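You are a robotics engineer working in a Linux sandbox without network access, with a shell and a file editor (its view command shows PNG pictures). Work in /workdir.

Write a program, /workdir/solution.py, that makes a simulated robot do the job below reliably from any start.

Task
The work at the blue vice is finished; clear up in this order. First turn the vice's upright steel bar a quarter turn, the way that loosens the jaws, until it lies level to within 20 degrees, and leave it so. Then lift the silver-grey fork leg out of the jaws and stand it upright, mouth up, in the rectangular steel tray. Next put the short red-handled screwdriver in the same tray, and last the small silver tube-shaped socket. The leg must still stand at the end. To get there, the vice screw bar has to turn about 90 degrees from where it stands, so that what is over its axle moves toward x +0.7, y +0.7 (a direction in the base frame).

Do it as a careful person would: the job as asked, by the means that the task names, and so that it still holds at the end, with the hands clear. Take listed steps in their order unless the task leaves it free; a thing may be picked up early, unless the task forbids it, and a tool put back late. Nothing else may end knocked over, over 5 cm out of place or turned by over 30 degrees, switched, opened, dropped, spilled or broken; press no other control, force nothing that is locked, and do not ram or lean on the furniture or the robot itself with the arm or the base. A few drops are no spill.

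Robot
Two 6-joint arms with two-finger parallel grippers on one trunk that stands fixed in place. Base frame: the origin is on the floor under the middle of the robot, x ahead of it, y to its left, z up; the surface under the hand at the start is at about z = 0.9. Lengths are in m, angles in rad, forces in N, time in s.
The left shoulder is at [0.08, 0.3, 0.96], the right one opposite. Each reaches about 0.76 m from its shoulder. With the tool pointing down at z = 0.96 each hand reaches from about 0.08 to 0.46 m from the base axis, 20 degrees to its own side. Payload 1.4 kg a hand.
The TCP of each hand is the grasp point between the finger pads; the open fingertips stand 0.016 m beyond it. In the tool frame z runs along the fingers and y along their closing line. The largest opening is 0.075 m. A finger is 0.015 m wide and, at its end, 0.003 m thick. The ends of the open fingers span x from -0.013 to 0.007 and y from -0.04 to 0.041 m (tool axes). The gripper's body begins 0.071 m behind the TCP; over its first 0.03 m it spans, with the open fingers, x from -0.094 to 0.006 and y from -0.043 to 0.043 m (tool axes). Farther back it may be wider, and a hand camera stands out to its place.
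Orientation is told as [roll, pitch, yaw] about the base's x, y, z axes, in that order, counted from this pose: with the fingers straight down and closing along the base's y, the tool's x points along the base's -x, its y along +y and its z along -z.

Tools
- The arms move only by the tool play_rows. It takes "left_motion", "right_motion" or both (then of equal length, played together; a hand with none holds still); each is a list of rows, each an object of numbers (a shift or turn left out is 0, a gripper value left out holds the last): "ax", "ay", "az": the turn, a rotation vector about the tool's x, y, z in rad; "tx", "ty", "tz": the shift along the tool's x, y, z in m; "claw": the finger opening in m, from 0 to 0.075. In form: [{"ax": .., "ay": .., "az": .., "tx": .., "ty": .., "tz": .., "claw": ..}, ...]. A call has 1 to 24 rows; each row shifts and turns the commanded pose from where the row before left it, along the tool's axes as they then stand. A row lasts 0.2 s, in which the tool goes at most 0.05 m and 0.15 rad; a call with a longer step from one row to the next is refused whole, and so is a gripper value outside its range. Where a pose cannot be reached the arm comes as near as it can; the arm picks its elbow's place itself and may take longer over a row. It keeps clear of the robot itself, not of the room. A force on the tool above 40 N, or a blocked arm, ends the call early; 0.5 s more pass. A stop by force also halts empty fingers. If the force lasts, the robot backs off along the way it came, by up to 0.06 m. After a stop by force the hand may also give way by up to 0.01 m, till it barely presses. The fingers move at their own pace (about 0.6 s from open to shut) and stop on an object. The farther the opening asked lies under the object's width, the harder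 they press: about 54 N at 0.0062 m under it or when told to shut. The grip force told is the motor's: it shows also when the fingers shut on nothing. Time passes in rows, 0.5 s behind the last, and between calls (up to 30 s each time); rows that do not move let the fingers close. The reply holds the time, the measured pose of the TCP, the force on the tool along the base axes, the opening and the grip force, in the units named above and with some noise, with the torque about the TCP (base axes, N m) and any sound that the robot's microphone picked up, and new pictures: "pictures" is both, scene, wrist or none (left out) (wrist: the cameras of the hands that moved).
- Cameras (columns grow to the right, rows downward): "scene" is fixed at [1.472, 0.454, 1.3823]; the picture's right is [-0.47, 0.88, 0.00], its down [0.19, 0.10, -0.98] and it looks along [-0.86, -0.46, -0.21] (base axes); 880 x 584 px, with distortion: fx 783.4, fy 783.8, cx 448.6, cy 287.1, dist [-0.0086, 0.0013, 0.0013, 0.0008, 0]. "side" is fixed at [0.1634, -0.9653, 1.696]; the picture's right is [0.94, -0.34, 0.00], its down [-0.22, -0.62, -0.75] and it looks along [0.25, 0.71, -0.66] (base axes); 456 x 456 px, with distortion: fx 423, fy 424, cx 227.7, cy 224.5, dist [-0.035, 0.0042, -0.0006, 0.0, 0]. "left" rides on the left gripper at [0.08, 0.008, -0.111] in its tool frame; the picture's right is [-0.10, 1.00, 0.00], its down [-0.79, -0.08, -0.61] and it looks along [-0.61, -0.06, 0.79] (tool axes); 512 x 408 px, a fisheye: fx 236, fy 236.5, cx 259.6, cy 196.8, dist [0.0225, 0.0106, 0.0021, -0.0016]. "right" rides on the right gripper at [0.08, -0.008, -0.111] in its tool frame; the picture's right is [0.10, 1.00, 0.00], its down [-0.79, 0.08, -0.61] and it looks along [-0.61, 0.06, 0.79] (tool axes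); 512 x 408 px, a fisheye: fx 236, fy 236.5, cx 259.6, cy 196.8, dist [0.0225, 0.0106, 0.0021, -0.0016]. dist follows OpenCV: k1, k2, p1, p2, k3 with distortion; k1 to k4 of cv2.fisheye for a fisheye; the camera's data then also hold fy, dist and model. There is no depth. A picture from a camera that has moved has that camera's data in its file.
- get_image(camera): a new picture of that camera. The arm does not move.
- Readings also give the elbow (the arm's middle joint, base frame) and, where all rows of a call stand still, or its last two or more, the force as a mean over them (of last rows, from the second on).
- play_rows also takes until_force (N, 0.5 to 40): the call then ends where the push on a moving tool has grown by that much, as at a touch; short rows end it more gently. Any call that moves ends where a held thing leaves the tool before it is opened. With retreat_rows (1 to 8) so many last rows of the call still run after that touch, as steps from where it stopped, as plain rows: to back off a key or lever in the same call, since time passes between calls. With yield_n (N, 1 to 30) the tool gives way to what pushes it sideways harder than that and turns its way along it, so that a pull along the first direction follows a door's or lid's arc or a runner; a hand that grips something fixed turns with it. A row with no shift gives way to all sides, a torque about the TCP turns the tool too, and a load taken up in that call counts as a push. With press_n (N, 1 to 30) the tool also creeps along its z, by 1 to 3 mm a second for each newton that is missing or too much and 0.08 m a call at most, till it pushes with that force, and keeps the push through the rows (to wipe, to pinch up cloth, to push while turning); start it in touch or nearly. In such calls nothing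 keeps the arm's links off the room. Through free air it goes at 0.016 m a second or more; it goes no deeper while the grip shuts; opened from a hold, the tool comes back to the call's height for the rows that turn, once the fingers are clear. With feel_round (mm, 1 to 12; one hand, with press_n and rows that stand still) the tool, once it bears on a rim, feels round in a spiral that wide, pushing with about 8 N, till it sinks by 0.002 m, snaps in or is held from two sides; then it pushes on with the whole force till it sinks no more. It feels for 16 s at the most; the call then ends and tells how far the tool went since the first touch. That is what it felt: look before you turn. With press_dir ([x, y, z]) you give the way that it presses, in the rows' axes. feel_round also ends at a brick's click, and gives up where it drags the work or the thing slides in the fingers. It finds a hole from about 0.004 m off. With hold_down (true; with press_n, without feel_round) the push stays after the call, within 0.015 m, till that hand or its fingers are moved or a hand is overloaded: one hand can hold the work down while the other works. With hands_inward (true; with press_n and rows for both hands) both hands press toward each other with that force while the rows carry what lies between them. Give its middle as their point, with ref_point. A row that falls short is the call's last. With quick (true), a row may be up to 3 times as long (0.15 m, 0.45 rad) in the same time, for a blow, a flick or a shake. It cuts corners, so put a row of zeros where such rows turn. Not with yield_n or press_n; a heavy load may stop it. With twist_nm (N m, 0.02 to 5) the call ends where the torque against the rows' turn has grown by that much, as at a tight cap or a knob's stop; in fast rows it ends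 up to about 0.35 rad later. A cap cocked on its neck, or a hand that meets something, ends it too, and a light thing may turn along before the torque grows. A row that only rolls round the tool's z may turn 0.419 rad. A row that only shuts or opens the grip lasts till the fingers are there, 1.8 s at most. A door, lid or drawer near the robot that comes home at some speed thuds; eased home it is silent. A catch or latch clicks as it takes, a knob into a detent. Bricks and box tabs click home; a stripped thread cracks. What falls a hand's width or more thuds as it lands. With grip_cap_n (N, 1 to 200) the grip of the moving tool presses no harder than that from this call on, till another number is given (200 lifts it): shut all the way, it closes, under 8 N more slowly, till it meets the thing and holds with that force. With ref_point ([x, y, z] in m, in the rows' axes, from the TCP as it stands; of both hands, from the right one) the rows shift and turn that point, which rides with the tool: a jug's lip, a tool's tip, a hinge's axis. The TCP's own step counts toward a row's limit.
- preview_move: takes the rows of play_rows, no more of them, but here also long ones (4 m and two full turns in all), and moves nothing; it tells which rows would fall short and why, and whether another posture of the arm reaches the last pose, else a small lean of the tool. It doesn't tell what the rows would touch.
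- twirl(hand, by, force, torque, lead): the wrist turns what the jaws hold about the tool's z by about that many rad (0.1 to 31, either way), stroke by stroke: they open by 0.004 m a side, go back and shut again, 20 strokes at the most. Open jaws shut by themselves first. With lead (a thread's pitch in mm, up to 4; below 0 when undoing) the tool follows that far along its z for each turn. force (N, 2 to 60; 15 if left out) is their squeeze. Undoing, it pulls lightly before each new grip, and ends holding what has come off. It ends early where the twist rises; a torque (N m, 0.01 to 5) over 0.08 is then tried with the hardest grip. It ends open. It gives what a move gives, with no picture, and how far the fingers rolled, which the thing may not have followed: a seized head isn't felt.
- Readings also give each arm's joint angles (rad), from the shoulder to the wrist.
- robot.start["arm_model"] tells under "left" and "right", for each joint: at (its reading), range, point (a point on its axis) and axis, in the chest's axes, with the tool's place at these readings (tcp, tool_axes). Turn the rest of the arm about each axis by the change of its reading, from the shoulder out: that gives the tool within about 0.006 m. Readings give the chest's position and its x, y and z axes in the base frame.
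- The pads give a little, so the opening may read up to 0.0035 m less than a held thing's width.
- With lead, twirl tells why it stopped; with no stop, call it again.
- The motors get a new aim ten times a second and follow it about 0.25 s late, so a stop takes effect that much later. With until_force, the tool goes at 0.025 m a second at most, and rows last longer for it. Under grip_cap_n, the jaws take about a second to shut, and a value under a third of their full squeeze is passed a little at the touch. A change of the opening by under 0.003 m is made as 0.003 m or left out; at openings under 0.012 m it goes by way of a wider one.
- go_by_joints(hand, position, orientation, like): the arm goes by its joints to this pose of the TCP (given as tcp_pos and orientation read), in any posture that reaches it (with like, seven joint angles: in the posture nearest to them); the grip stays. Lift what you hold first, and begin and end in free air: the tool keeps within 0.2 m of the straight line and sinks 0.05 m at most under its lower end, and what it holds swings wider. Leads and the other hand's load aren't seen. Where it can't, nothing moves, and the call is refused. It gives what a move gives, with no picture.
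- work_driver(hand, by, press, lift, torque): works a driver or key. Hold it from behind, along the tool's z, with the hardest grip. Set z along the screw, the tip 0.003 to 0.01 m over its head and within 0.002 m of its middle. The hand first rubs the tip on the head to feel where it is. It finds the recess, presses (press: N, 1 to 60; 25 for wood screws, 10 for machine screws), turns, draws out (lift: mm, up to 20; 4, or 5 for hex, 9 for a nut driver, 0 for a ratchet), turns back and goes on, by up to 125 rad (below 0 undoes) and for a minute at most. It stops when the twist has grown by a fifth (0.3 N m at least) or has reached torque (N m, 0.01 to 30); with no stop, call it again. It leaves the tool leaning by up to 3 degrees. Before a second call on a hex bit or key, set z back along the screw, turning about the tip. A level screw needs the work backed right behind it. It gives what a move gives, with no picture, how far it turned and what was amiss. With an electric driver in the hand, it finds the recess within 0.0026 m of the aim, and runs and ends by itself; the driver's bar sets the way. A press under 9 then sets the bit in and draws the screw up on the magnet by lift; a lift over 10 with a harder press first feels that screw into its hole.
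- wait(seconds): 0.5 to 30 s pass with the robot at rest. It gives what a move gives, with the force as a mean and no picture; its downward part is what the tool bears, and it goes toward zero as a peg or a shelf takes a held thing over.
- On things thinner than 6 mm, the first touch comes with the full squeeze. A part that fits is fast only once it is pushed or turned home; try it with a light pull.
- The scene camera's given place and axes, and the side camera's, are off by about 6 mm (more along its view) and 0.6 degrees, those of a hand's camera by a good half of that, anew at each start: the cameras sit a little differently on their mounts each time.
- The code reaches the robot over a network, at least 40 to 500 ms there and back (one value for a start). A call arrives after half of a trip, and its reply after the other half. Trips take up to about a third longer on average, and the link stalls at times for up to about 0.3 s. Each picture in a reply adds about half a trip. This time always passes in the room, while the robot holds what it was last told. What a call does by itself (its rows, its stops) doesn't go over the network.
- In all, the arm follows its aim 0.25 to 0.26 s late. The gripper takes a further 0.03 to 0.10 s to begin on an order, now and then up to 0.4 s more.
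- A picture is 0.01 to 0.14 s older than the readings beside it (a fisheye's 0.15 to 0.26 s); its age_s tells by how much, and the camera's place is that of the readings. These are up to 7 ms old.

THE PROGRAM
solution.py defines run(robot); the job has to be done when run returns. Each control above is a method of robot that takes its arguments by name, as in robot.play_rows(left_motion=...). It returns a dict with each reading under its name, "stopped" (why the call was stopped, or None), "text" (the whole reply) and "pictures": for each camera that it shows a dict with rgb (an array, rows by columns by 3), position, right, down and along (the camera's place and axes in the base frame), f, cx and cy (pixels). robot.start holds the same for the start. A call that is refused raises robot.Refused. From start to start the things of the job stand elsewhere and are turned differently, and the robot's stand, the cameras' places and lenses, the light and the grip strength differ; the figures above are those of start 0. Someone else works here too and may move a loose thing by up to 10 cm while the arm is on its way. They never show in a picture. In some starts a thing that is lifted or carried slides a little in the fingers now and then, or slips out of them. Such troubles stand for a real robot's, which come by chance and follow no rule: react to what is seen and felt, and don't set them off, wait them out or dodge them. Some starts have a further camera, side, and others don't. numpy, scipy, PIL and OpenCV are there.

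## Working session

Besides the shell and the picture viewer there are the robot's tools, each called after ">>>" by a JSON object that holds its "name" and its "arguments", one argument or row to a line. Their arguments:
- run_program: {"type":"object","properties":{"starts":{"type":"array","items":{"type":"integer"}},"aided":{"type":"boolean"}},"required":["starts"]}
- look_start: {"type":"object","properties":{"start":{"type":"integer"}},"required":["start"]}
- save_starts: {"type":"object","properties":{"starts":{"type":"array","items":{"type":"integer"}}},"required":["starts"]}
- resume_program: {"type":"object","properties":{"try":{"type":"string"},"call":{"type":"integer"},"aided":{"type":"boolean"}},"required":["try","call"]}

Start 0 reads:
time: 0.0
left_tcp_pos: [0.3059, 0.2982, 1.0336]
left_orientation: [-0.007, -0.004, -0.009]
left_force: [-0.5, 0.0, 0.9]
left_moment: [0.02, 0.01, -0.01]
left_grip_width: 0.0749
left_finger_force: 0.1
left_joint angles: [0.003, 0.082, 0.0, 1.525, 1.529, 1.564, -0.005]
left_elbow: [0.102, 0.3001, 1.2229]
right_tcp_pos: [0.2367, -0.463, 1.0345]
right_orientation: [-0.01, 0.002, -0.005]
right_force: [-0.4, 0.6, -0.6]
right_moment: [-0.01, -0.01, 0.0]
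right_grip_width: 0.0749
right_finger_force: 0.0
right_joint angles: [-0.632, 0.024, 0.0, 1.585, 1.529, 1.58, -0.627]
right_elbow: [0.081, -0.315, 1.224]
chest position: [-0.0001, 0.0001, 0.9599]
chest axes: [[1.0, 0.0, 0.0], [0.0, 1.0, 0.0], [0.0, 0.0, 1.0]]
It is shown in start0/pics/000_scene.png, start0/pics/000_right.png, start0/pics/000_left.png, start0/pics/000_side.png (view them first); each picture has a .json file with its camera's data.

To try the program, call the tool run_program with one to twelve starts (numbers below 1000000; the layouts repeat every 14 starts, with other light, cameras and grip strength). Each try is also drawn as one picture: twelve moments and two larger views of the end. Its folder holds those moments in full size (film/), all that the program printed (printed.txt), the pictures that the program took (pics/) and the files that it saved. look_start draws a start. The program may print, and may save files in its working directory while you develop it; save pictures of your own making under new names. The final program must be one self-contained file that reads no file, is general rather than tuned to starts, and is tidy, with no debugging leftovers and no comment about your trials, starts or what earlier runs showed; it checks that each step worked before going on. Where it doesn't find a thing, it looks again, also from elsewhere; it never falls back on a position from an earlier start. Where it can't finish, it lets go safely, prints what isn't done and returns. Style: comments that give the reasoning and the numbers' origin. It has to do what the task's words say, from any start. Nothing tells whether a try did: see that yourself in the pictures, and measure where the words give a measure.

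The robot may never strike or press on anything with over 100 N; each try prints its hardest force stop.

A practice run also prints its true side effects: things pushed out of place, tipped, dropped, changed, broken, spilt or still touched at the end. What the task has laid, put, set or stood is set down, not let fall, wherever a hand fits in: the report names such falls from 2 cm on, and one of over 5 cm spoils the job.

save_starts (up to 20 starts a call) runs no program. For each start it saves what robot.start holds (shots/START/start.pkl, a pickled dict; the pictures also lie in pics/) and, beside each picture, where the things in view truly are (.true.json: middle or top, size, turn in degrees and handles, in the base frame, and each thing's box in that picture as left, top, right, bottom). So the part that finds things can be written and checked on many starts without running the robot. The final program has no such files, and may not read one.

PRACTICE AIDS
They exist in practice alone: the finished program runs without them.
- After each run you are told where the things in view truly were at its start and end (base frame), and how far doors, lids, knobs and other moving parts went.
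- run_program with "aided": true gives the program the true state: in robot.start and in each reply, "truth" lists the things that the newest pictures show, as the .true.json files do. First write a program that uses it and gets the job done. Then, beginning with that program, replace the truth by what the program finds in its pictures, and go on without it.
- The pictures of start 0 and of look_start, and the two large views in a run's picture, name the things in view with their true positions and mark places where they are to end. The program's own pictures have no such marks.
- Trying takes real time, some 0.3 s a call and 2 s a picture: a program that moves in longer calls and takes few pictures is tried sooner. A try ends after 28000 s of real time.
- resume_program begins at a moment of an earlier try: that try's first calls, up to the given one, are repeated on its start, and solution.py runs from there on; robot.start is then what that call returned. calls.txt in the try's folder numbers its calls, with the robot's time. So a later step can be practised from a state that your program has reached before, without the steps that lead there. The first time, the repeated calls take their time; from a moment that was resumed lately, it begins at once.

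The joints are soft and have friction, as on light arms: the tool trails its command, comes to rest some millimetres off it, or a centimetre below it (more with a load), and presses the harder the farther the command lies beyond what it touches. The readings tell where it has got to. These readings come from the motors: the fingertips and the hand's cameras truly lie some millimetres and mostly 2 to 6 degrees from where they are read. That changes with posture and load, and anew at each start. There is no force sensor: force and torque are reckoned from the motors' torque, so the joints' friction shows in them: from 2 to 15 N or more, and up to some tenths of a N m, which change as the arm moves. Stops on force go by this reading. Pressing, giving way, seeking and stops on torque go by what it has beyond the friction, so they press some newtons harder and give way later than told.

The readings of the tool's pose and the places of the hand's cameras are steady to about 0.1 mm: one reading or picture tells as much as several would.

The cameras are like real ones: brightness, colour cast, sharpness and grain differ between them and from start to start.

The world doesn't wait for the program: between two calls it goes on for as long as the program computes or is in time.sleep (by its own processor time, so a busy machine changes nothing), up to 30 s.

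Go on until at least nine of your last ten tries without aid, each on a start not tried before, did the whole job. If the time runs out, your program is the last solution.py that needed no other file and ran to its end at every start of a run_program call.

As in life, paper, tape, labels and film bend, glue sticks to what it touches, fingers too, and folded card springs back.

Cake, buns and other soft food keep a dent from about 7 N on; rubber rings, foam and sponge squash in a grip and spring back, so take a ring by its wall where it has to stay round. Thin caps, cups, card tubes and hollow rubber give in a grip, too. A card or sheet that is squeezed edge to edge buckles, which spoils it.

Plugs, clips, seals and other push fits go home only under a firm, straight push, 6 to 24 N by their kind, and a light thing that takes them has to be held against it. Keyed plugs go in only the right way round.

```bash
cd /workdir; ls -laR . | head -60; cat start0/pics/*.json; nproc; free -g; python3 -c "import cv2, scipy, numpy; print(cv2.__version__, scipy.__version__, numpy.__version__)"; python3 --version; pip list 2>/dev/null
```

```text
.:
total 16
drwxr-xr-x  4 agent agent 4096 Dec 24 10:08 .
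drwxr-xr-x 22 root  root  4096 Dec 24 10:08 ..
drwxr-xr-x  2 agent agent 4096 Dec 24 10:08 pics
drwxr-xr-x  3 agent agent 4096 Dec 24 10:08 start0

./pics:
total 8
drwxr-xr-x 2 agent agent 4096 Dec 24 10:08 .
drwxr-xr-x 4 agent agent 4096 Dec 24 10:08 ..

./start0:
total 12
drwxr-xr-x 3 agent agent 4096 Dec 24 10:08 .
drwxr-xr-x 4 agent agent 4096 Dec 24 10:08 ..
drwxr-xr-x 2 agent agent 4096 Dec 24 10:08 pics

./start0/pics:
total 1704
drwxr-xr-x 2 agent agent   4096 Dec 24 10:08 .
drwxr-xr-x 3 agent agent   4096 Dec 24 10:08 ..
-rw-r--r-- 1 agent agent    275 Jan  1  1970 000_left.json
-rw-r--r-- 1 agent agent 353185 Jan  1  1970 000_left.png
-rw-r--r-- 1 agent agent    276 Jan  1  1970 000_right.json
-rw-r--r-- 1 agent agent 301857 Jan  1  1970 000_right.png
-rw-r--r-- 1 agent agent    271 Jan  1  1970 000_scene.json
-rw-r--r-- 1 agent agent 687197 Jan  1  1970 000_scene.png
-rw-r--r-- 1 agent agent    273 Jan  1  1970 000_side.json
-rw-r--r-- 1 agent agent 368768 Jan  1  1970 000_side.png
{"position": [0.2247, 0.3086, 1.1434], "right": [0.1061, 0.9944, -0.0072], "down": [0.7845, -0.0792, 0.6151], "along": [0.6111, -0.071, -0.7884], "f": 236.0, "cx": 259.6, "cy": 196.8, "fy": 236.5, "dist": [0.0225, 0.0106, 0.0021, -0.0016], "model": "fisheye", "age_s": 0.222}{"position": [0.1565, -0.4689, 1.1463], "right": [-0.0929, 0.9956, -0.0107], "down": [0.7888, 0.0802, 0.6094], "along": [0.6076, 0.0481, -0.7928], "f": 236.0, "cx": 259.6, "cy": 196.8, "fy": 236.5, "dist": [0.0225, 0.0106, 0.0021, -0.0016], "model": "fisheye", "age_s": 0.221}{"position": [1.472, 0.454, 1.3823], "right": [-0.4712, 0.882, 0.0], "down": [0.188, 0.1004, -0.977], "along": [-0.8618, -0.4604, -0.2131], "f": 783.4, "cx": 448.6, "cy": 287.1, "fy": 783.8, "dist": [-0.0086, 0.0013, 0.0013, 0.0008, 0], "model":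 "radial", "age_s": 0.014}{"position": [0.1634, -0.9653, 1.696], "right": [0.9415, -0.3371, 0.0], "down": [-0.2223, -0.6209, -0.7517], "along": [0.2534, 0.7077, -0.6595], "f": 423.0, "cx": 227.7, "cy": 224.5, "fy": 424.0, "dist": [-0.035, 0.0042, -0.0006, 0.0, 0], "model": "radial", "age_s": 0.048}2
               total        used        free      shared  buff/cache   available
Mem:               3           0           3           0           0           3
Swap:              0           0           0
4.12.0 1.16.1 2.3.5
Python 3.13.15
```

View /workdir/start0/pics/000_scene.png

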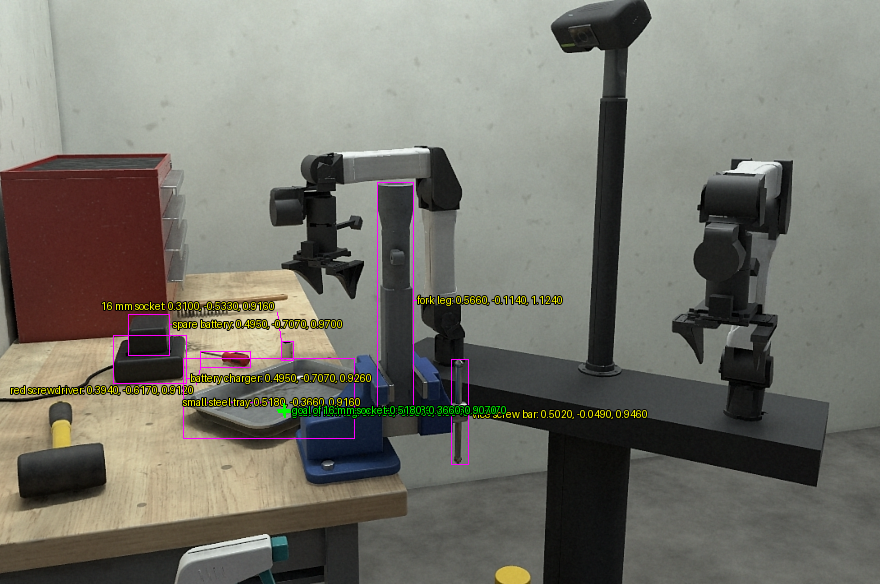

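View /workdir/start0/pics/000_right.png

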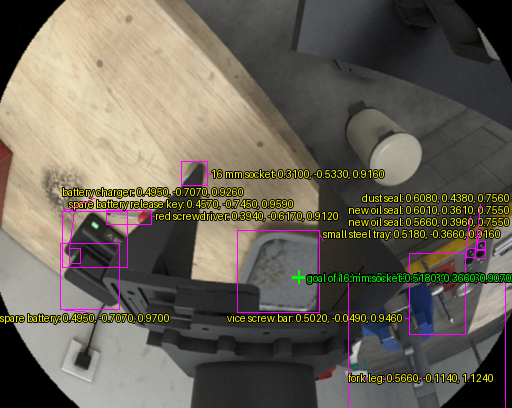

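View /workdir/start0/pics/000_left.png

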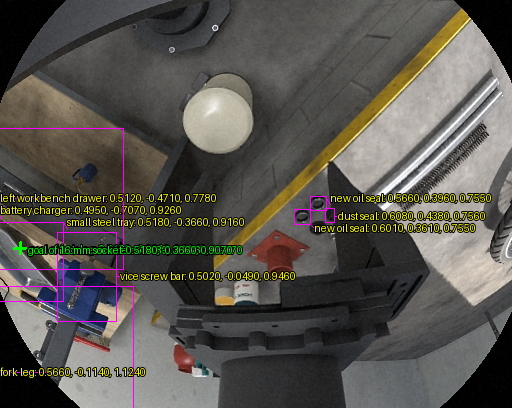

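View /workdir/start0/pics/000_side.png

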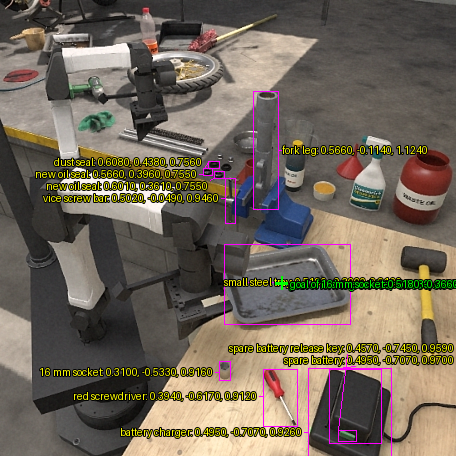

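>>> {"name": "save_starts", "arguments": {
  "starts": [0,1,2,3,4,5,6,7,8,9,10,11,12,13,14,15,16,17,18,19]
}}

```text
shots/0: start.pkl, pics/000_scene.true.json, pics/000_right.true.json, pics/000_left.true.json, pics/000_side.true.json
shots/1: start.pkl, pics/000_scene.true.json, pics/000_right.true.json, pics/000_left.true.json, pics/000_side.true.json
shots/2: start.pkl, pics/000_scene.true.json, pics/000_right.true.json, pics/000_left.true.json, pics/000_side.true.json
shots/3: start.pkl, pics/000_scene.true.json, pics/000_right.true.json, pics/000_left.true.json, pics/000_side.true.json
shots/4: start.pkl, pics/000_scene.true.json, pics/000_right.true.json, pics/000_left.true.json, pics/000_side.true.json
shots/5: start.pkl, pics/000_scene.true.json, pics/000_right.true.json, pics/000_left.true.json, pics/000_side.true.json
shots/6: start.pkl, pics/000_scene.true.json, pics/000_right.true.json, pics/000_left.true.json, pics/000_side.true.json
shots/7: start.pkl, pics/000_scene.true.json, pics/000_right.true.json, pics/000_left.true.json, pics/000_side.true.json
shots/8: start.pkl, pics/000_scene.true.json, pics/000_right.true.json, pics/000_left.true.json, pics/000_side.true.json
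shots/9: start.pkl, pics/000_scene.true.json, pics/000_right.true.json, pics/000_left.true.json, pics/000_side.true.json
shots/10: start.pkl, pics/000_scene.true.json, pics/000_right.true.json, pics/000_left.true.json, pics/000_side.true.json
shots/11: start.pkl, pics/000_scene.true.json, pics/000_right.true.json, pics/000_left.true.json, pics/000_side.true.json
shots/12: start.pkl, pics/000_scene.true.json, pics/000_right.true.json, pics/000_left.true.json, pics/000_side.true.json
shots/13: start.pkl, pics/000_scene.true.json, pics/000_right.true.json, pics/000_left.true.json, pics/000_side.true.json
shots/14: start.pkl, pics/000_scene.true.json, pics/000_right.true.json, pics/000_left.true.json, pics/000_side.true.json
shots/15: start.pkl, pics/000_scene.true.json, pics/000_right.true.json, pics/000_left.true.json, pics/000_side.true.json
shots/16: start.pkl, pics/000_scene.true.json, pics/000_right.true.json, pics/000_left.true.json, pics/000_side.true.json
shots/17: start.pkl, pics/000_scene.true.json, pics/000_right.true.json, pics/000_left.true.json, pics/000_side.true.json
shots/18: start.pkl, pics/000_scene.true.json, pics/000_right.true.json, pics/000_left.true.json, pics/000_side.true.json
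shots/19: start.pkl, pics/000_scene.true.json, pics/000_right.true.json, pics/000_left.true.json, pics/000_side.true.json
```

```bash
cd /workdir; ls -R shots/0 shots/1 shots/2; cat shots/0/pics/000_scene.true.json; echo; python3 -c "
import pickle
s=pickle.load(open('shots/0/start.pkl','rb'))
for k,v in s.items():
    if k=='pictures':
        for c,p in v.items(): print(c,{a:(b if a!='rgb' else b.shape) for a,b in p.items()})
    else: print(k,':',v)
"
```

```text
shots/0:
pics
start.pkl

shots/0/pics:
000_left.json
000_left.png
000_left.true.json
000_right.json
000_right.png
000_right.true.json
000_scene.json
000_scene.png
000_scene.true.json
000_side.json
000_side.png
000_side.true.json

shots/1:
pics
start.pkl

shots/1/pics:
000_left.json
000_left.png
000_left.true.json
000_right.json
000_right.png
000_right.true.json
000_scene.json
000_scene.png
000_scene.true.json
000_side.json
000_side.png
000_side.true.json

shots/2:
pics
start.pkl

shots/2/pics:
000_left.json
000_left.png
000_left.true.json
000_right.json
000_right.png
000_right.true.json
000_scene.json
000_scene.png
000_scene.true.json
000_side.json
000_side.png
000_side.true.json
{"time_s": 0.0, "things": [{"name": "vice screw bar", "centre": [0.502, -0.049, 0.946], "handles": [[0.5, -0.048, 0.946]], "moves": "turns", "axis": [-0.71, 0.71, 0.0], "pivot": [0.513, -0.06, 0.946], "now": 2250.0, "shut_open": [0.0, 200.0], "box": [451, 359, 468, 464]}, {"name": "fork leg", "centre": [0.566, -0.114, 1.124], "size": [0.049, 0.088, 0.324], "yaw": -45.0, "tilt": 0, "foot_top_z": [0.962, 1.286], "box": [377, 182, 413, 413]}, {"name": "small steel tray", "top": [0.518, -0.366, 0.904], "size": [0.153, 0.229], "yaw": 83.0}, {"name": "red screwdriver", "centre": [0.394, -0.617, 0.912], "size": [0.11, 0.024, 0.024], "yaw":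 -89.0, "tilt": 0, "foot_top_z": [0.9, 0.924], "box": [200, 351, 250, 367]}, {"name": "small steel tray", "centre": [0.518, -0.366, 0.916], "size": [0.205, 0.281, 0.033], "yaw": 83.0, "tilt": 0, "foot_top_z": [0.9, 0.933], "box": [183, 358, 354, 438]}, {"name": "16 mm socket", "centre": [0.31, -0.533, 0.916], "size": [0.023, 0.023, 0.032], "yaw": -96.0, "tilt": 0, "foot_top_z": [0.9, 0.932], "box": [281, 341, 293, 360]}, {"name": "spare battery", "centre": [0.495, -0.707, 0.97], "size": [0.105, 0.066, 0.05], "yaw": -135.0, "tilt": 0, "foot_top_z": [0.945, 0.995], "box": [128, 314, 169, 355]}, {"name": "spare battery release key", "centre": [0.457, -0.745, 0.959], "moves": "turns", "axis": [0.71, -0.71, 0.0], "pivot": [0.458, -0.744, 0.969], "now": -0.0, "shut_open": [0.0, 12.0]}, {"name": "battery charger", "centre": [0.495, -0.707, 0.926], "size": [0.15, 0.12, 0.053], "yaw": -135.0, "tilt": 0, "foot_top_z": [0.9, 0.953], "box": [113, 335, 186, 383]}, {"name": "left workbench drawer", "centre": [0.512, -0.471, 0.778], "handles": [[0.383, -0.342, 0.798]], "moves": "slides", "axis": [-0.71, 0.71, 0.0], "now": 0.0, "shut_open": [0.0, 0.415]}, {"name": "new oil seal", "centre": [0.566, 0.396, 0.755], "size": [0.036, 0.036, 0.01], "yaw": -45.0, "tilt": 0, "foot_top_z": [0.75, 0.759]}, {"name": "new oil seal", "centre": [0.601, 0.361, 0.755], "size": [0.036, 0.036, 0.01], "yaw": -45.0, "tilt": 0, "foot_top_z": [0.75, 0.759]}, {"name": "dust seal", "centre": [0.608, 0.438, 0.756], "size": [0.043, 0.043, 0.013], "yaw": -45.0, "tilt": 0, "foot_top_z": [0.75, 0.763]}]}
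stopped : None
text : time: 0.0
left_tcp_pos: [0.3059, 0.2982, 1.0336]
left_orientation: [-0.007, -0.004, -0.009]
left_force: [-0.5, 0.0, 0.9]
left_moment: [0.02, 0.01, -0.01]
left_grip_width: 0.0749
left_finger_force: 0.1
left_joint angles: [0.003, 0.082, 0.0, 1.525, 1.529, 1.564, -0.005]
left_elbow: [0.102, 0.3001, 1.2229]
right_tcp_pos: [0.2367, -0.463, 1.0345]
right_orientation: [-0.01, 0.002, -0.005]
right_force: [-0.4, 0.6, -0.6]
right_moment: [-0.01, -0.01, 0.0]
right_grip_width: 0.0749
right_finger_force: 0.0
right_joint angles: [-0.632, 0.024, 0.0, 1.585, 1.529, 1.58, -0.627]
right_elbow: [0.081, -0.315, 1.224]
chest position: [-0.0001, 0.0001, 0.9599]
chest axes: [[1.0, 0.0, 0.0], [0.0, 1.0, 0.0], [0.0, 0.0, 1.0]]
time : 0.0
left_tcp_pos : [0.3059, 0.2982, 1.0336]
left_orientation : [-0.007, -0.004, -0.009]
left_force : [-0.5, 0.0, 0.9]
left_moment : [0.02, 0.01, -0.01]
left_grip_width : 0.0749
left_finger_force : 0.1
left_joint angles : [0.003, 0.082, 0.0, 1.525, 1.529, 1.564, -0.005]
left_elbow : [0.102, 0.3001, 1.2229]
right_tcp_pos : [0.2367, -0.463, 1.0345]
right_orientation : [-0.01, 0.002, -0.005]
right_force : [-0.4, 0.6, -0.6]
right_moment : [-0.01, -0.01, 0.0]
right_grip_width : 0.0749
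right_finger_force : 0.0
right_joint angles : [-0.632, 0.024, 0.0, 1.585, 1.529, 1.58, -0.627]
right_elbow : [0.081, -0.315, 1.224]
chest position : [-0.0001, 0.0001, 0.9599]
chest axes : [[1.0, 0.0, 0.0], [0.0, 1.0, 0.0], [0.0, 0.0, 1.0]]
scene {'position': array([1.472 , 0.454 , 1.3823]), 'right': array([-0.4712,  0.882 ,  0.    ]), 'down': array([ 0.188 ,  0.1004, -0.977 ]), 'along': array([-0.8618, -0.4604, -0.2131]), 'f': 783.4, 'cx': 448.6, 'cy': 287.1, 'fy': 783.8, 'dist': array([-0.0086,  0.0013,  0.0013,  0.0008,  0.    ]), 'model': 'radial', 'age_s': 0.014, 'rgb': (584, 880, 3)}
right {'position': array([ 0.1565, -0.4689,  1.1463]), 'right': array([-0.0929,  0.9956, -0.0107]), 'down': array([0.7888, 0.0802, 0.6094]), 'along': array([ 0.6076,  0.0481, -0.7928]), 'f': 236.0, 'cx': 259.6, 'cy': 196.8, 'fy': 236.5, 'dist': array([ 0.0225,  0.0106,  0.0021, -0.0016]), 'model': 'fisheye', 'age_s': 0.221, 'rgb': (408, 512, 3)}
left {'position': array([0.2247, 0.3086, 1.1434]), 'right': array([ 0.1061,  0.9944, -0.0072]), 'down': array([ 0.7845, -0.0792,  0.6151]), 'along': array([ 0.6111, -0.071 , -0.7884]), 'f': 236.0, 'cx': 259.6, 'cy': 196.8, 'fy': 236.5, 'dist': array([ 0.0225,  0.0106,  0.0021, -0.0016]), 'model': 'fisheye', 'age_s': 0.222, 'rgb': (408, 512, 3)}
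side {'position': array([ 0.1634, -0.9653,  1.696 ]), 'right': array([ 0.9415, -0.3371,  0.    ]), 'down': array([-0.2223, -0.6209, -0.7517]), 'along': array([ 0.2534,  0.7077, -0.6595]), 'f': 423.0, 'cx': 227.7, 'cy': 224.5, 'fy': 424.0, 'dist': array([-0.035 ,  0.0042, -0.0006,  0.    ,  0.    ]), 'model': 'radial', 'age_s': 0.048, 'rgb': (456, 456, 3)}
arm_model : {'left': {'at': [0.00401, 0.08273, 0.0, 1.52542, 1.52978, 1.56364, -0.00541], 'range': [[-2.58309, 3.01942], [-1.53589, 2.05949], [0.0, 0.0], [0.03491, 3.05433], [-1.53589, 1.53589], [0.03491, 3.10669], [-2.05949, 2.05949]], 'point': [[0.06, 0.3, -0.0409], [0.08, 0.2999, 0.0], [0.08, 0.2999, 0.0], [0.1018, 0.2998, 0.2631], [0.3489, 0.2988, 0.3139], [0.3887, 0.2987, 0.2401], [0.3493, 0.2986, 0.2046]], 'axis': [[0.0, 0.0, -1.0], [0.0041, 1.0, 0.0], [0.0, 0.0, 0.0], [0.0041, 1.0, 0.0], [0.0041, 1.0, 0.0], [1.0, -0.0041, 0.0038], [-0.0037, 0.0072, 1.0]], 'slides': [False, False, False, False, False, False, False], 'tcp': [0.3058, 0.298, 0.0735], 'tool_axes': [[-1.0, 0.0094, -0.0038], [0.0094, 0.9999, -0.0072], [0.0037, -0.0072, -1.0]]}, 'right': {'at': [-0.63163, 0.02374, 0.0, 1.58424, 1.52856, 1.58022, -0.62605], 'range': [[-2.58309, 3.01942], [-1.53589, 2.05949], [0.0, 0.0], [0.03491, 3.05433], [-1.53589, 1.53589], [0.03491, 3.10669], [-2.05949, 2.05949]], 'point': [[0.06, -0.3, -0.0409], [0.0762, -0.3118, 0.0], [0.0762, -0.3118, 0.0], [0.0812, -0.3155, 0.2639], [0.2806, -0.4614, 0.3148], [0.3128, -0.4849, 0.241], [0.2809, -0.462, 0.2055]], 'axis': [[0.0, 0.0, 1.0], [0.5904, 0.8071, 0.0], [0.0, 0.0, 0.0], [0.5904, 0.8071, 0.0], [0.5904, 0.8071, 0.0], [-0.8071, 0.5904, -0.005], [-0.0015, -0.0105, -0.9999]], 'slides': [False, False, False, False, False, False, False], 'tcp': [0.2367, -0.4631, 0.0745], 'tool_axes':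 [[-1.0, 0.0055, 0.0014], [0.0054, 0.9999, -0.0105], [-0.0015, -0.0105, -0.9999]]}}
```

```bash
cd /workdir; cat > summ.py <<'E'
import pickle,json,glob,sys,numpy as np
for i in map(int,sys.argv[1:]):
    s=pickle.load(open(f'shots/{i}/start.pkl','rb'))
    th={}
    for f in glob.glob(f'shots/{i}/pics/*.true.json'):
        for t in json.load(open(f))['things']:
            th[t['name']+('_top' if 'top' in t else '')]=t
    print('==',i,list(s['pictures']), 'L',s['left_tcp_pos'],'R',s['right_tcp_pos'], 'scene',s['pictures']['scene']['position'], s['pictures']['side']['position'] if 'side' in s['pictures'] else None)
    for n in ['vice screw bar','fork leg','small steel tray','small steel tray_top','red screwdriver','16 mm socket','battery charger']:
        t=th.get(n)
        if t: print('  ',n,{k:v for k,v in t.items() if k not in('name','box','moves','shut_open')})
        else: print('  ',n,None)
    print('   others',[n for n in th if n not in ['vice screw bar','fork leg','small steel tray','small steel tray_top','red screwdriver','16 mm socket','battery charger']])
E
python3 summ.py $(seq 0 15)
```

```text
== 0 ['scene', 'right', 'left', 'side'] L [0.3059, 0.2982, 1.0336] R [0.2367, -0.463, 1.0345] scene [1.472  0.454  1.3823] [ 0.1634 -0.9653  1.696 ]
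   vice screw bar {'centre': [0.502, -0.049, 0.946], 'handles': [[0.5, -0.048, 0.946]], 'axis': [-0.71, 0.71, 0.0], 'pivot': [0.513, -0.06, 0.946], 'now': 2250.0}
   fork leg {'centre': [0.566, -0.114, 1.124], 'size': [0.049, 0.088, 0.324], 'yaw': -45.0, 'tilt': 0, 'foot_top_z': [0.962, 1.286]}
   small steel tray {'centre': [0.518, -0.366, 0.916], 'size': [0.205, 0.281, 0.033], 'yaw': 83.0, 'tilt': 0, 'foot_top_z': [0.9, 0.933]}
   small steel tray_top {'top': [0.518, -0.366, 0.904], 'size': [0.153, 0.229], 'yaw': 83.0}
   red screwdriver {'centre': [0.394, -0.617, 0.912], 'size': [0.11, 0.024, 0.024], 'yaw': -89.0, 'tilt': 0, 'foot_top_z': [0.9, 0.924]}
   16 mm socket {'centre': [0.31, -0.533, 0.916], 'size': [0.023, 0.023, 0.032], 'yaw': -96.0, 'tilt': 0, 'foot_top_z': [0.9, 0.932]}
   battery charger {'centre': [0.495, -0.707, 0.926], 'size': [0.15, 0.12, 0.053], 'yaw': -135.0, 'tilt': 0, 'foot_top_z': [0.9, 0.953]}
   others ['spare battery', 'spare battery release key', 'left workbench drawer', 'new oil seal', 'dust seal']
== 1 ['scene', 'right', 'left', 'side'] L [0.3795, 0.4106, 0.8863] R [0.3969, -0.3, 0.8844] scene [ 0.6534 -0.8307  1.4748] [ 0.1721 -0.4549  1.8723]
   vice screw bar {'centre': [0.389, 0.27, 0.946], 'handles': [[0.387, 0.27, 0.946]], 'axis': [-1.0, 0.0, 0.0], 'pivot': [0.405, 0.27, 0.946], 'now': 2250.0}
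   fork leg {'centre': [0.481, 0.27, 1.124], 'size': [0.049, 0.088, 0.324], 'yaw': 0.0, 'tilt': 0, 'foot_top_z': [0.962, 1.286]}
   small steel tray {'centre': [0.64, 0.041, 0.916], 'size': [0.205, 0.281, 0.033], 'yaw': 75.0, 'tilt': 0, 'foot_top_z': [0.9, 0.933]}
   small steel tray_top {'top': [0.64, 0.041, 0.904], 'size': [0.153, 0.229], 'yaw': 75.0}
   red screwdriver {'centre': [0.674, -0.192, 0.912], 'size': [0.11, 0.024, 0.024], 'yaw': -13.0, 'tilt': 0, 'foot_top_z': [0.9, 0.924]}
   16 mm socket {'centre': [0.62, -0.381, 0.916], 'size': [0.023, 0.023, 0.032], 'yaw': 118.0, 'tilt': 0, 'foot_top_z': [0.9, 0.932]}
   battery charger None
   others ['vice jaw', 'oil bottle cap', 'fork oil bottle', 'new oil seal', 'open grease tub', 'dust seal', 'fork cap bolt', 'left workbench drawer']
== 2 ['scene', 'right', 'left', 'side'] L [0.3055, 0.2978, 1.0329] R [0.2377, -0.4611, 1.0339] scene [1.0371 0.3322 1.489 ] [-0.1489 -1.0198  2.1943]
   vice screw bar {'centre': [0.431, -0.049, 0.946], 'handles': [[0.43, -0.048, 0.946]], 'axis': [-0.71, 0.71, 0.0], 'pivot': [0.442, -0.06, 0.946], 'now': 2250.0}
   fork leg {'centre': [0.496, -0.114, 1.124], 'size': [0.049, 0.088, 0.324], 'yaw': -45.0, 'tilt': 0, 'foot_top_z': [0.962, 1.286]}
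   small steel tray {'centre': [0.486, -0.392, 0.916], 'size': [0.205, 0.281, 0.033], 'yaw': 28.0, 'tilt': 0, 'foot_top_z': [0.9, 0.933]}
   small steel tray_top {'top': [0.486, -0.392, 0.904], 'size': [0.153, 0.229], 'yaw': 28.0}
   red screwdriver {'centre': [0.319, -0.563, 0.912], 'size': [0.11, 0.024, 0.024], 'yaw': -19.0, 'tilt': 0, 'foot_top_z': [0.9, 0.924]}
   16 mm socket {'centre': [0.163, -0.694, 0.916], 'size': [0.023, 0.023, 0.032], 'yaw': 70.0, 'tilt': 0, 'foot_top_z': [0.9, 0.932]}
   battery charger {'centre': [0.424, -0.707, 0.926], 'size': [0.15, 0.12, 0.053], 'yaw': -135.0, 'tilt': 0, 'foot_top_z': [0.9, 0.953]}
   others ['spare battery', 'spare battery release key', 'left workbench drawer', 'new oil seal', 'dust seal', 'fork cap bolt']
== 3 ['scene', 'right', 'left', 'side'] L [0.3034, 0.2984, 0.8939] R [0.3984, -0.3009, 0.8839] scene [0.6791 0.7685 1.4637] [ 0.0627 -0.4735  1.8521]
   vice screw bar {'centre': [0.439, 0.22, 0.946], 'handles': [[0.437, 0.22, 0.946]], 'axis': [-1.0, 0.0, 0.0], 'pivot': [0.455, 0.22, 0.946], 'now': 2250.0}
   fork leg {'centre': [0.531, 0.22, 1.124], 'size': [0.049, 0.088, 0.324], 'yaw': 0.0, 'tilt': 0, 'foot_top_z': [0.962, 1.286]}
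   small steel tray {'centre': [0.683, -0.034, 0.916], 'size': [0.205, 0.281, 0.033], 'yaw': 172.0, 'tilt': 0, 'foot_top_z': [0.9, 0.933]}
   small steel tray_top {'top': [0.683, -0.034, 0.904], 'size': [0.153, 0.229], 'yaw': 172.0}
   red screwdriver {'centre': [0.694, -0.403, 0.912], 'size': [0.11, 0.024, 0.024], 'yaw': -67.0, 'tilt': 0, 'foot_top_z': [0.9, 0.924]}
   16 mm socket {'centre': [0.668, -0.238, 0.916], 'size': [0.023, 0.023, 0.032], 'yaw': 26.0, 'tilt': 0, 'foot_top_z': [0.9, 0.932]}
   battery charger None
   others ['vice jaw', 'new oil seal', 'dust seal', 'oil bottle cap', 'fork oil bottle', 'fork cap bolt', 'left workbench drawer']
== 4 ['scene', 'right', 'left', 'side'] L [0.379, 0.408, 0.8865] R [0.3974, -0.3007, 0.8845] scene [ 0.6617 -0.8606  1.4379] [0.6851 0.6902 1.7193]
   vice screw bar {'centre': [0.389, 0.27, 0.946], 'handles': [[0.387, 0.27, 0.946]], 'axis': [-1.0, 0.0, 0.0], 'pivot': [0.405, 0.27, 0.946], 'now': 2250.0}
   fork leg {'centre': [0.481, 0.27, 1.124], 'size': [0.049, 0.088, 0.324], 'yaw': 0.0, 'tilt': 0, 'foot_top_z': [0.962, 1.286]}
   small steel tray {'centre': [0.662, 0.03, 0.916], 'size': [0.205, 0.281, 0.033], 'yaw': -107.0, 'tilt': 0, 'foot_top_z': [0.9, 0.933]}
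   small steel tray_top {'top': [0.662, 0.03, 0.904], 'size': [0.153, 0.229], 'yaw': -107.0}
   red screwdriver {'centre': [0.557, -0.359, 0.912], 'size': [0.11, 0.024, 0.024], 'yaw': -50.0, 'tilt': 0, 'foot_top_z': [0.9, 0.924]}
   16 mm socket {'centre': [0.559, -0.233, 0.916], 'size': [0.023, 0.023, 0.032], 'yaw': -97.0, 'tilt': 0, 'foot_top_z': [0.9, 0.932]}
   battery charger None
   others ['vice jaw', 'oil bottle cap', 'fork oil bottle', 'new oil seal', 'open grease tub', 'dust seal', 'fork cap bolt', 'left workbench drawer']
== 5 ['scene', 'right', 'left', 'side'] L [0.3783, 0.4078, 0.8865] R [0.3983, -0.2993, 0.8843] scene [ 0.5443 -0.7824  1.4725] [-0.1822 -0.808   1.7841]
   vice screw bar {'centre': [0.389, 0.27, 0.946], 'handles': [[0.387, 0.27, 0.946]], 'axis': [-1.0, 0.0, 0.0], 'pivot': [0.405, 0.27, 0.946], 'now': 2250.0}
   fork leg {'centre': [0.481, 0.27, 1.124], 'size': [0.049, 0.088, 0.324], 'yaw': 0.0, 'tilt': 0, 'foot_top_z': [0.962, 1.286]}
   small steel tray {'centre': [0.611, 0.041, 0.916], 'size': [0.205, 0.281, 0.033], 'yaw': -80.0, 'tilt': 0, 'foot_top_z': [0.9, 0.933]}
   small steel tray_top {'top': [0.611, 0.041, 0.904], 'size': [0.153, 0.229], 'yaw': -80.0}
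   red screwdriver {'centre': [0.605, -0.307, 0.912], 'size': [0.11, 0.024, 0.024], 'yaw': 165.0, 'tilt': 0, 'foot_top_z': [0.9, 0.924]}
   16 mm socket {'centre': [0.518, -0.316, 0.916], 'size': [0.023, 0.023, 0.032], 'yaw': 172.0, 'tilt': 0, 'foot_top_z': [0.9, 0.932]}
   battery charger None
   others ['vice jaw', 'oil bottle cap', 'fork oil bottle', 'new oil seal', 'open grease tub', 'dust seal', 'fork cap bolt', 'left workbench drawer']
== 6 ['scene', 'right', 'left', 'side'] L [0.3782, 0.4088, 0.8854] R [0.398, -0.301, 0.8844] scene [ 0.7102 -0.7702  1.3243] [ 1.0185 -0.7665  1.8607]
   vice screw bar {'centre': [0.389, 0.27, 0.946], 'handles': [[0.388, 0.27, 0.946]], 'axis': [-1.0, 0.0, 0.0], 'pivot': [0.406, 0.27, 0.946], 'now': 2250.0}
   fork leg {'centre': [0.481, 0.27, 1.124], 'size': [0.049, 0.088, 0.324], 'yaw': 0.0, 'tilt': 0, 'foot_top_z': [0.962, 1.286]}
   small steel tray {'centre': [0.625, 0.085, 0.916], 'size': [0.205, 0.281, 0.033], 'yaw': -81.0, 'tilt': 0, 'foot_top_z': [0.9, 0.933]}
   small steel tray_top {'top': [0.625, 0.085, 0.904], 'size': [0.153, 0.229], 'yaw': -81.0}
   red screwdriver {'centre': [0.623, -0.208, 0.912], 'size': [0.11, 0.024, 0.024], 'yaw': 136.0, 'tilt': 0, 'foot_top_z': [0.9, 0.924]}
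   16 mm socket {'centre': [0.54, -0.272, 0.916], 'size': [0.023, 0.023, 0.032], 'yaw': 105.0, 'tilt': 0, 'foot_top_z': [0.9, 0.932]}
   battery charger None
   others ['vice jaw', 'oil bottle cap', 'fork oil bottle', 'new oil seal', 'open grease tub', 'dust seal', 'fork cap bolt', 'left workbench drawer']
== 7 ['scene', 'right', 'left', 'side'] L [0.3778, 0.4089, 0.8863] R [0.3967, -0.3024, 0.8841] scene [ 0.8407 -0.7793  1.4763] [ 0.3084 -0.7829  2.1325]
   vice screw bar {'centre': [0.389, 0.27, 0.946], 'handles': [[0.387, 0.27, 0.946]], 'axis': [-1.0, 0.0, 0.0], 'pivot': [0.405, 0.27, 0.946], 'now': 2250.0}
   fork leg {'centre': [0.481, 0.27, 1.124], 'size': [0.049, 0.088, 0.324], 'yaw': 0.0, 'tilt': 0, 'foot_top_z': [0.962, 1.286]}
   small steel tray {'centre': [0.624, 0.043, 0.916], 'size': [0.205, 0.281, 0.033], 'yaw': 73.0, 'tilt': 0, 'foot_top_z': [0.9, 0.933]}
   small steel tray_top {'top': [0.624, 0.043, 0.904], 'size': [0.153, 0.229], 'yaw': 73.0}
   red screwdriver {'centre': [0.642, -0.218, 0.912], 'size': [0.11, 0.024, 0.024], 'yaw': 140.0, 'tilt': 0, 'foot_top_z': [0.9, 0.924]}
   16 mm socket {'centre': [0.525, -0.402, 0.916], 'size': [0.023, 0.023, 0.032], 'yaw': 172.0, 'tilt': 0, 'foot_top_z': [0.9, 0.932]}
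   battery charger None
   others ['vice jaw', 'oil bottle cap', 'fork oil bottle', 'new oil seal', 'open grease tub', 'dust seal', 'fork cap bolt', 'left workbench drawer']
== 8 ['scene', 'right', 'left', 'side'] L [0.3047, 0.3003, 0.8847] R [0.3974, -0.3001, 0.8845] scene [ 0.8008 -0.8885  1.4474] [ 0.1275 -0.446   1.8869]
   vice screw bar {'centre': [0.439, 0.22, 0.946], 'handles': [[0.437, 0.22, 0.946]], 'axis': [-1.0, 0.0, 0.0], 'pivot': [0.455, 0.22, 0.946], 'now': 2250.0}
   fork leg {'centre': [0.531, 0.22, 1.124], 'size': [0.049, 0.088, 0.324], 'yaw': 0.0, 'tilt': 0, 'foot_top_z': [0.962, 1.286]}
   small steel tray {'centre': [0.683, 0.017, 0.916], 'size': [0.205, 0.281, 0.033], 'yaw': -86.0, 'tilt': 0, 'foot_top_z': [0.9, 0.933]}
   small steel tray_top {'top': [0.683, 0.017, 0.904], 'size': [0.153, 0.229], 'yaw': -86.0}
   red screwdriver {'centre': [0.716, -0.257, 0.912], 'size': [0.11, 0.024, 0.024], 'yaw': 5.0, 'tilt': 0, 'foot_top_z': [0.9, 0.924]}
   16 mm socket {'centre': [0.677, -0.415, 0.916], 'size': [0.023, 0.023, 0.032], 'yaw': -61.0, 'tilt': 0, 'foot_top_z': [0.9, 0.932]}
   battery charger None
   others ['vice jaw', 'new oil seal', 'dust seal', 'oil bottle cap', 'fork oil bottle', 'fork cap bolt', 'left workbench drawer']
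== 9 ['scene', 'right', 'left', 'side'] L [0.3785, 0.4111, 0.8858] R [0.3045, -0.3002, 0.8842] scene [0.5511 0.899  1.3378] [ 0.7922 -0.4384  1.7459]
   vice screw bar {'centre': [0.339, 0.27, 0.946], 'handles': [[0.337, 0.27, 0.946]], 'axis': [-1.0, 0.0, 0.0], 'pivot': [0.355, 0.27, 0.946], 'now': 2250.0}
   fork leg {'centre': [0.431, 0.27, 1.124], 'size': [0.049, 0.088, 0.324], 'yaw': 0.0, 'tilt': 0, 'foot_top_z': [0.962, 1.286]}
   small steel tray {'centre': [0.55, 0.001, 0.916], 'size': [0.205, 0.281, 0.033], 'yaw': 93.0, 'tilt': 0, 'foot_top_z': [0.9, 0.933]}
   small steel tray_top {'top': [0.55, 0.001, 0.904], 'size': [0.153, 0.229], 'yaw': 93.0}
   red screwdriver {'centre': [0.629, -0.224, 0.912], 'size': [0.11, 0.024, 0.024], 'yaw': 33.0, 'tilt': 0, 'foot_top_z': [0.9, 0.924]}
   16 mm socket {'centre': [0.479, -0.231, 0.916], 'size': [0.023, 0.023, 0.032], 'yaw': -51.0, 'tilt': 0, 'foot_top_z': [0.9, 0.932]}
   battery charger None
   others ['vice jaw', 'oil bottle cap', 'fork oil bottle', 'open grease tub', 'new oil seal', 'degreaser bottle trigger', 'dust seal', 'degreaser bottle']
== 10 ['scene', 'right', 'left', 'side'] L [0.3807, 0.4088, 0.8869] R [0.3977, -0.3012, 0.8853] scene [0.687  0.8801 1.2919] [ 0.1755 -0.5028  1.8855]
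   vice screw bar {'centre': [0.339, 0.27, 0.946], 'handles': [[0.337, 0.27, 0.946]], 'axis': [-1.0, 0.0, 0.0], 'pivot': [0.355, 0.27, 0.946], 'now': 2250.0}
   fork leg {'centre': [0.431, 0.27, 1.124], 'size': [0.049, 0.088, 0.324], 'yaw': 0.0, 'tilt': 0, 'foot_top_z': [0.962, 1.286]}
   small steel tray {'centre': [0.555, 0.054, 0.916], 'size': [0.205, 0.281, 0.033], 'yaw': 5.0, 'tilt': 0, 'foot_top_z': [0.9, 0.933]}
   small steel tray_top {'top': [0.555, 0.054, 0.904], 'size': [0.153, 0.229], 'yaw': 5.0}
   red screwdriver {'centre': [0.639, -0.34, 0.912], 'size': [0.11, 0.024, 0.024], 'yaw': -46.0, 'tilt': 0, 'foot_top_z': [0.9, 0.924]}
   16 mm socket {'centre': [0.517, -0.183, 0.916], 'size': [0.023, 0.023, 0.032], 'yaw': -68.0, 'tilt': 0, 'foot_top_z': [0.9, 0.932]}
   battery charger {'centre': [0.8, -0.2, 0.926], 'size': [0.15, 0.12, 0.053], 'yaw': -90.0, 'tilt': 0, 'foot_top_z': [0.9, 0.953]}
   others ['vice jaw', 'fork oil bottle', 'open grease tub', 'degreaser bottle trigger', 'left workbench drawer', 'wire brush', 'degreaser bottle', 'spare battery release key', 'spare battery']
== 11 ['scene', 'right', 'left', 'side'] L [0.3841, 0.4097, 0.8915] R [0.3985, -0.3001, 0.8853] scene [ 0.794  -1.1547  1.5538] [0.7202 0.6419 1.7228]
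   vice screw bar {'centre': [0.339, 0.27, 0.946], 'handles': [[0.337, 0.27, 0.946]], 'axis': [-1.0, 0.0, 0.0], 'pivot': [0.355, 0.27, 0.946], 'now': 2250.0}
   fork leg {'centre': [0.431, 0.27, 1.124], 'size': [0.049, 0.088, 0.324], 'yaw': 0.0, 'tilt': 0, 'foot_top_z': [0.962, 1.286]}
   small steel tray {'centre': [0.61, 0.065, 0.916], 'size': [0.205, 0.281, 0.033], 'yaw': 18.0, 'tilt': 0, 'foot_top_z': [0.9, 0.933]}
   small steel tray_top {'top': [0.61, 0.065, 0.904], 'size': [0.153, 0.229], 'yaw': 18.0}
   red screwdriver {'centre': [0.581, -0.223, 0.912], 'size': [0.11, 0.024, 0.024], 'yaw': -46.0, 'tilt': 0, 'foot_top_z': [0.9, 0.924]}
   16 mm socket {'centre': [0.574, -0.413, 0.916], 'size': [0.023, 0.023, 0.032], 'yaw': 169.0, 'tilt': 0, 'foot_top_z': [0.9, 0.932]}
   battery charger None
   others ['vice jaw', 'oil bottle cap', 'fork oil bottle', 'open grease tub', 'new oil seal', 'degreaser bottle trigger', 'left workbench drawer', 'degreaser bottle', 'dust seal', 'wire brush']
== 12 ['scene', 'right', 'left', 'side'] L [0.3034, 0.3024, 0.8872] R [0.3973, -0.3004, 0.8844] scene [0.6327 0.785  1.4822] [ 0.7579 -0.5559  1.8528]
   vice screw bar {'centre': [0.439, 0.27, 0.946], 'handles': [[0.437, 0.27, 0.946]], 'axis': [-1.0, 0.0, 0.0], 'pivot': [0.455, 0.27, 0.946], 'now': 2250.0}
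   fork leg {'centre': [0.531, 0.27, 1.124], 'size': [0.049, 0.088, 0.324], 'yaw': 0.0, 'tilt': 0, 'foot_top_z': [0.962, 1.286]}
   small steel tray {'centre': [0.701, -0.038, 0.916], 'size': [0.205, 0.281, 0.033], 'yaw': 6.0, 'tilt': 0, 'foot_top_z': [0.9, 0.933]}
   small steel tray_top {'top': [0.701, -0.038, 0.904], 'size': [0.153, 0.229], 'yaw': 6.0}
   red screwdriver {'centre': [0.667, -0.275, 0.912], 'size': [0.11, 0.024, 0.024], 'yaw': 107.0, 'tilt': 0, 'foot_top_z': [0.9, 0.924]}
   16 mm socket {'centre': [0.649, -0.403, 0.916], 'size': [0.023, 0.023, 0.032], 'yaw': 110.0, 'tilt': 0, 'foot_top_z': [0.9, 0.932]}
   battery charger None
   others ['vice jaw', 'new oil seal', 'oil bottle cap', 'fork oil bottle']
== 13 ['scene', 'right', 'left', 'side'] L [0.3788, 0.4077, 0.8863] R [0.3982, -0.3002, 0.8847] scene [ 0.6588 -0.7863  1.487 ] [ 0.2097 -0.4284  1.8677]
   vice screw bar {'centre': [0.389, 0.27, 0.946], 'handles': [[0.387, 0.27, 0.946]], 'axis': [-1.0, 0.0, 0.0], 'pivot': [0.405, 0.27, 0.946], 'now': 2250.0}
   fork leg {'centre': [0.481, 0.27, 1.124], 'size': [0.049, 0.088, 0.324], 'yaw': 0.0, 'tilt': 0, 'foot_top_z': [0.962, 1.286]}
   small steel tray {'centre': [0.647, 0.049, 0.916], 'size': [0.205, 0.281, 0.033], 'yaw': 72.0, 'tilt': 0, 'foot_top_z': [0.9, 0.933]}
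   small steel tray_top {'top': [0.647, 0.049, 0.904], 'size': [0.153, 0.229], 'yaw': 72.0}
   red screwdriver {'centre': [0.665, -0.255, 0.912], 'size': [0.11, 0.024, 0.024], 'yaw': 34.0, 'tilt': 0, 'foot_top_z': [0.9, 0.924]}
   16 mm socket {'centre': [0.553, -0.339, 0.916], 'size': [0.023, 0.023, 0.032], 'yaw': 152.0, 'tilt': 0, 'foot_top_z': [0.9, 0.932]}
   battery charger None
   others ['vice jaw', 'oil bottle cap', 'fork oil bottle', 'new oil seal', 'open grease tub', 'dust seal', 'fork cap bolt', 'left workbench drawer']
== 14 ['scene', 'right', 'left', 'side'] L [0.3059, 0.3002, 1.0334] R [0.2365, -0.463, 1.0345] scene [-0.528  -0.4592  1.4056] [0.5893 0.5257 1.7277]
   vice screw bar {'centre': [0.502, -0.049, 0.946], 'handles': [[0.5, -0.048, 0.946]], 'axis': [-0.71, 0.71, 0.0], 'pivot': [0.513, -0.06, 0.946], 'now': 2250.0}
   fork leg {'centre': [0.566, -0.114, 1.124], 'size': [0.049, 0.088, 0.324], 'yaw': -45.0, 'tilt': 0, 'foot_top_z': [0.962, 1.286]}
   small steel tray {'centre': [0.518, -0.366, 0.916], 'size': [0.205, 0.281, 0.033], 'yaw': 83.0, 'tilt': 0, 'foot_top_z': [0.9, 0.933]}
   small steel tray_top {'top': [0.518, -0.366, 0.904], 'size': [0.153, 0.229], 'yaw': 83.0}
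   red screwdriver {'centre': [0.394, -0.617, 0.912], 'size': [0.11, 0.024, 0.024], 'yaw': -89.0, 'tilt': 0, 'foot_top_z': [0.9, 0.924]}
   16 mm socket {'centre': [0.31, -0.533, 0.916], 'size': [0.023, 0.023, 0.032], 'yaw': -96.0, 'tilt': 0, 'foot_top_z': [0.9, 0.932]}
   battery charger {'centre': [0.495, -0.707, 0.926], 'size': [0.15, 0.12, 0.053], 'yaw': -135.0, 'tilt': 0, 'foot_top_z': [0.9, 0.953]}
   others ['spare battery', 'spare battery release key', 'left workbench drawer', 'new oil seal', 'dust seal']
== 15 ['scene', 'right', 'left', 'side'] L [0.3795, 0.4085, 0.8859] R [0.3971, -0.2998, 0.8843] scene [ 0.8023 -1.1433  1.5666] [ 0.2089 -0.5374  1.8288]
   vice screw bar {'centre': [0.389, 0.27, 0.946], 'handles': [[0.387, 0.27, 0.946]], 'axis': [-1.0, 0.0, 0.0], 'pivot': [0.405, 0.27, 0.946], 'now': 2250.0}
   fork leg {'centre': [0.481, 0.27, 1.124], 'size': [0.049, 0.088, 0.324], 'yaw': 0.0, 'tilt': 0, 'foot_top_z': [0.962, 1.286]}
   small steel tray {'centre': [0.64, 0.041, 0.916], 'size': [0.205, 0.281, 0.033], 'yaw': 75.0, 'tilt': 0, 'foot_top_z': [0.9, 0.933]}
   small steel tray_top {'top': [0.64, 0.041, 0.904], 'size': [0.153, 0.229], 'yaw': 75.0}
   red screwdriver {'centre': [0.674, -0.192, 0.912], 'size': [0.11, 0.024, 0.024], 'yaw': -13.0, 'tilt': 0, 'foot_top_z': [0.9, 0.924]}
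   16 mm socket {'centre': [0.62, -0.381, 0.916], 'size': [0.023, 0.023, 0.032], 'yaw': 118.0, 'tilt': 0, 'foot_top_z': [0.9, 0.932]}
   battery charger None
   others ['vice jaw', 'oil bottle cap', 'fork oil bottle', 'new oil seal', 'open grease tub', 'dust seal', 'fork cap bolt', 'left workbench drawer']
```

```bash
cd /workdir; mkdir -p tmp; cat > mont.py <<'E'
import sys,cv2,numpy as np
def mont(ims,cols,out,scale=1.0,labels=None):
    h=max(i.shape[0] for i in ims); w=max(i.shape[1] for i in ims)
    rows=(len(ims)+cols-1)//cols
    M=np.zeros((rows*h,cols*w,3),np.uint8)
    for k,im in enumerate(ims):
        im=im.copy()
        if labels: cv2.putText(im,str(labels[k]),(5,20),0,0.7,(0,255,255),2)
        M[k//cols*h:k//cols*h+im.shape[0],k%cols*w:k%cols*w+im.shape[1]]=im
    if scale!=1: M=cv2.resize(M,None,fx=scale,fy=scale,interpolation=cv2.INTER_AREA if scale<1 else cv2.INTER_CUBIC)
    cv2.imwrite(out,M)
if __name__=='__main__':
    out,cols,scale=sys.argv[1],int(sys.argv[2]),float(sys.argv[3])
    fs=sys.argv[4:]
    mont([cv2.imread(f) for f in fs],cols,out,scale,[f.split('/')[-3]+'/'+f.split('/')[-1][:-4] if f.count('/')>1 else f for f in fs])
E
python3 mont.py tmp/a.png 3 0.7 shots/{0,1,2,3,4,5,6,7,8}/pics/000_scene.png;python3 mont.py tmp/b.png 3 0.7 shots/{9,10,11,12,13,14,15,16,17}/pics/000_scene.png
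```

```text
(no output)
```

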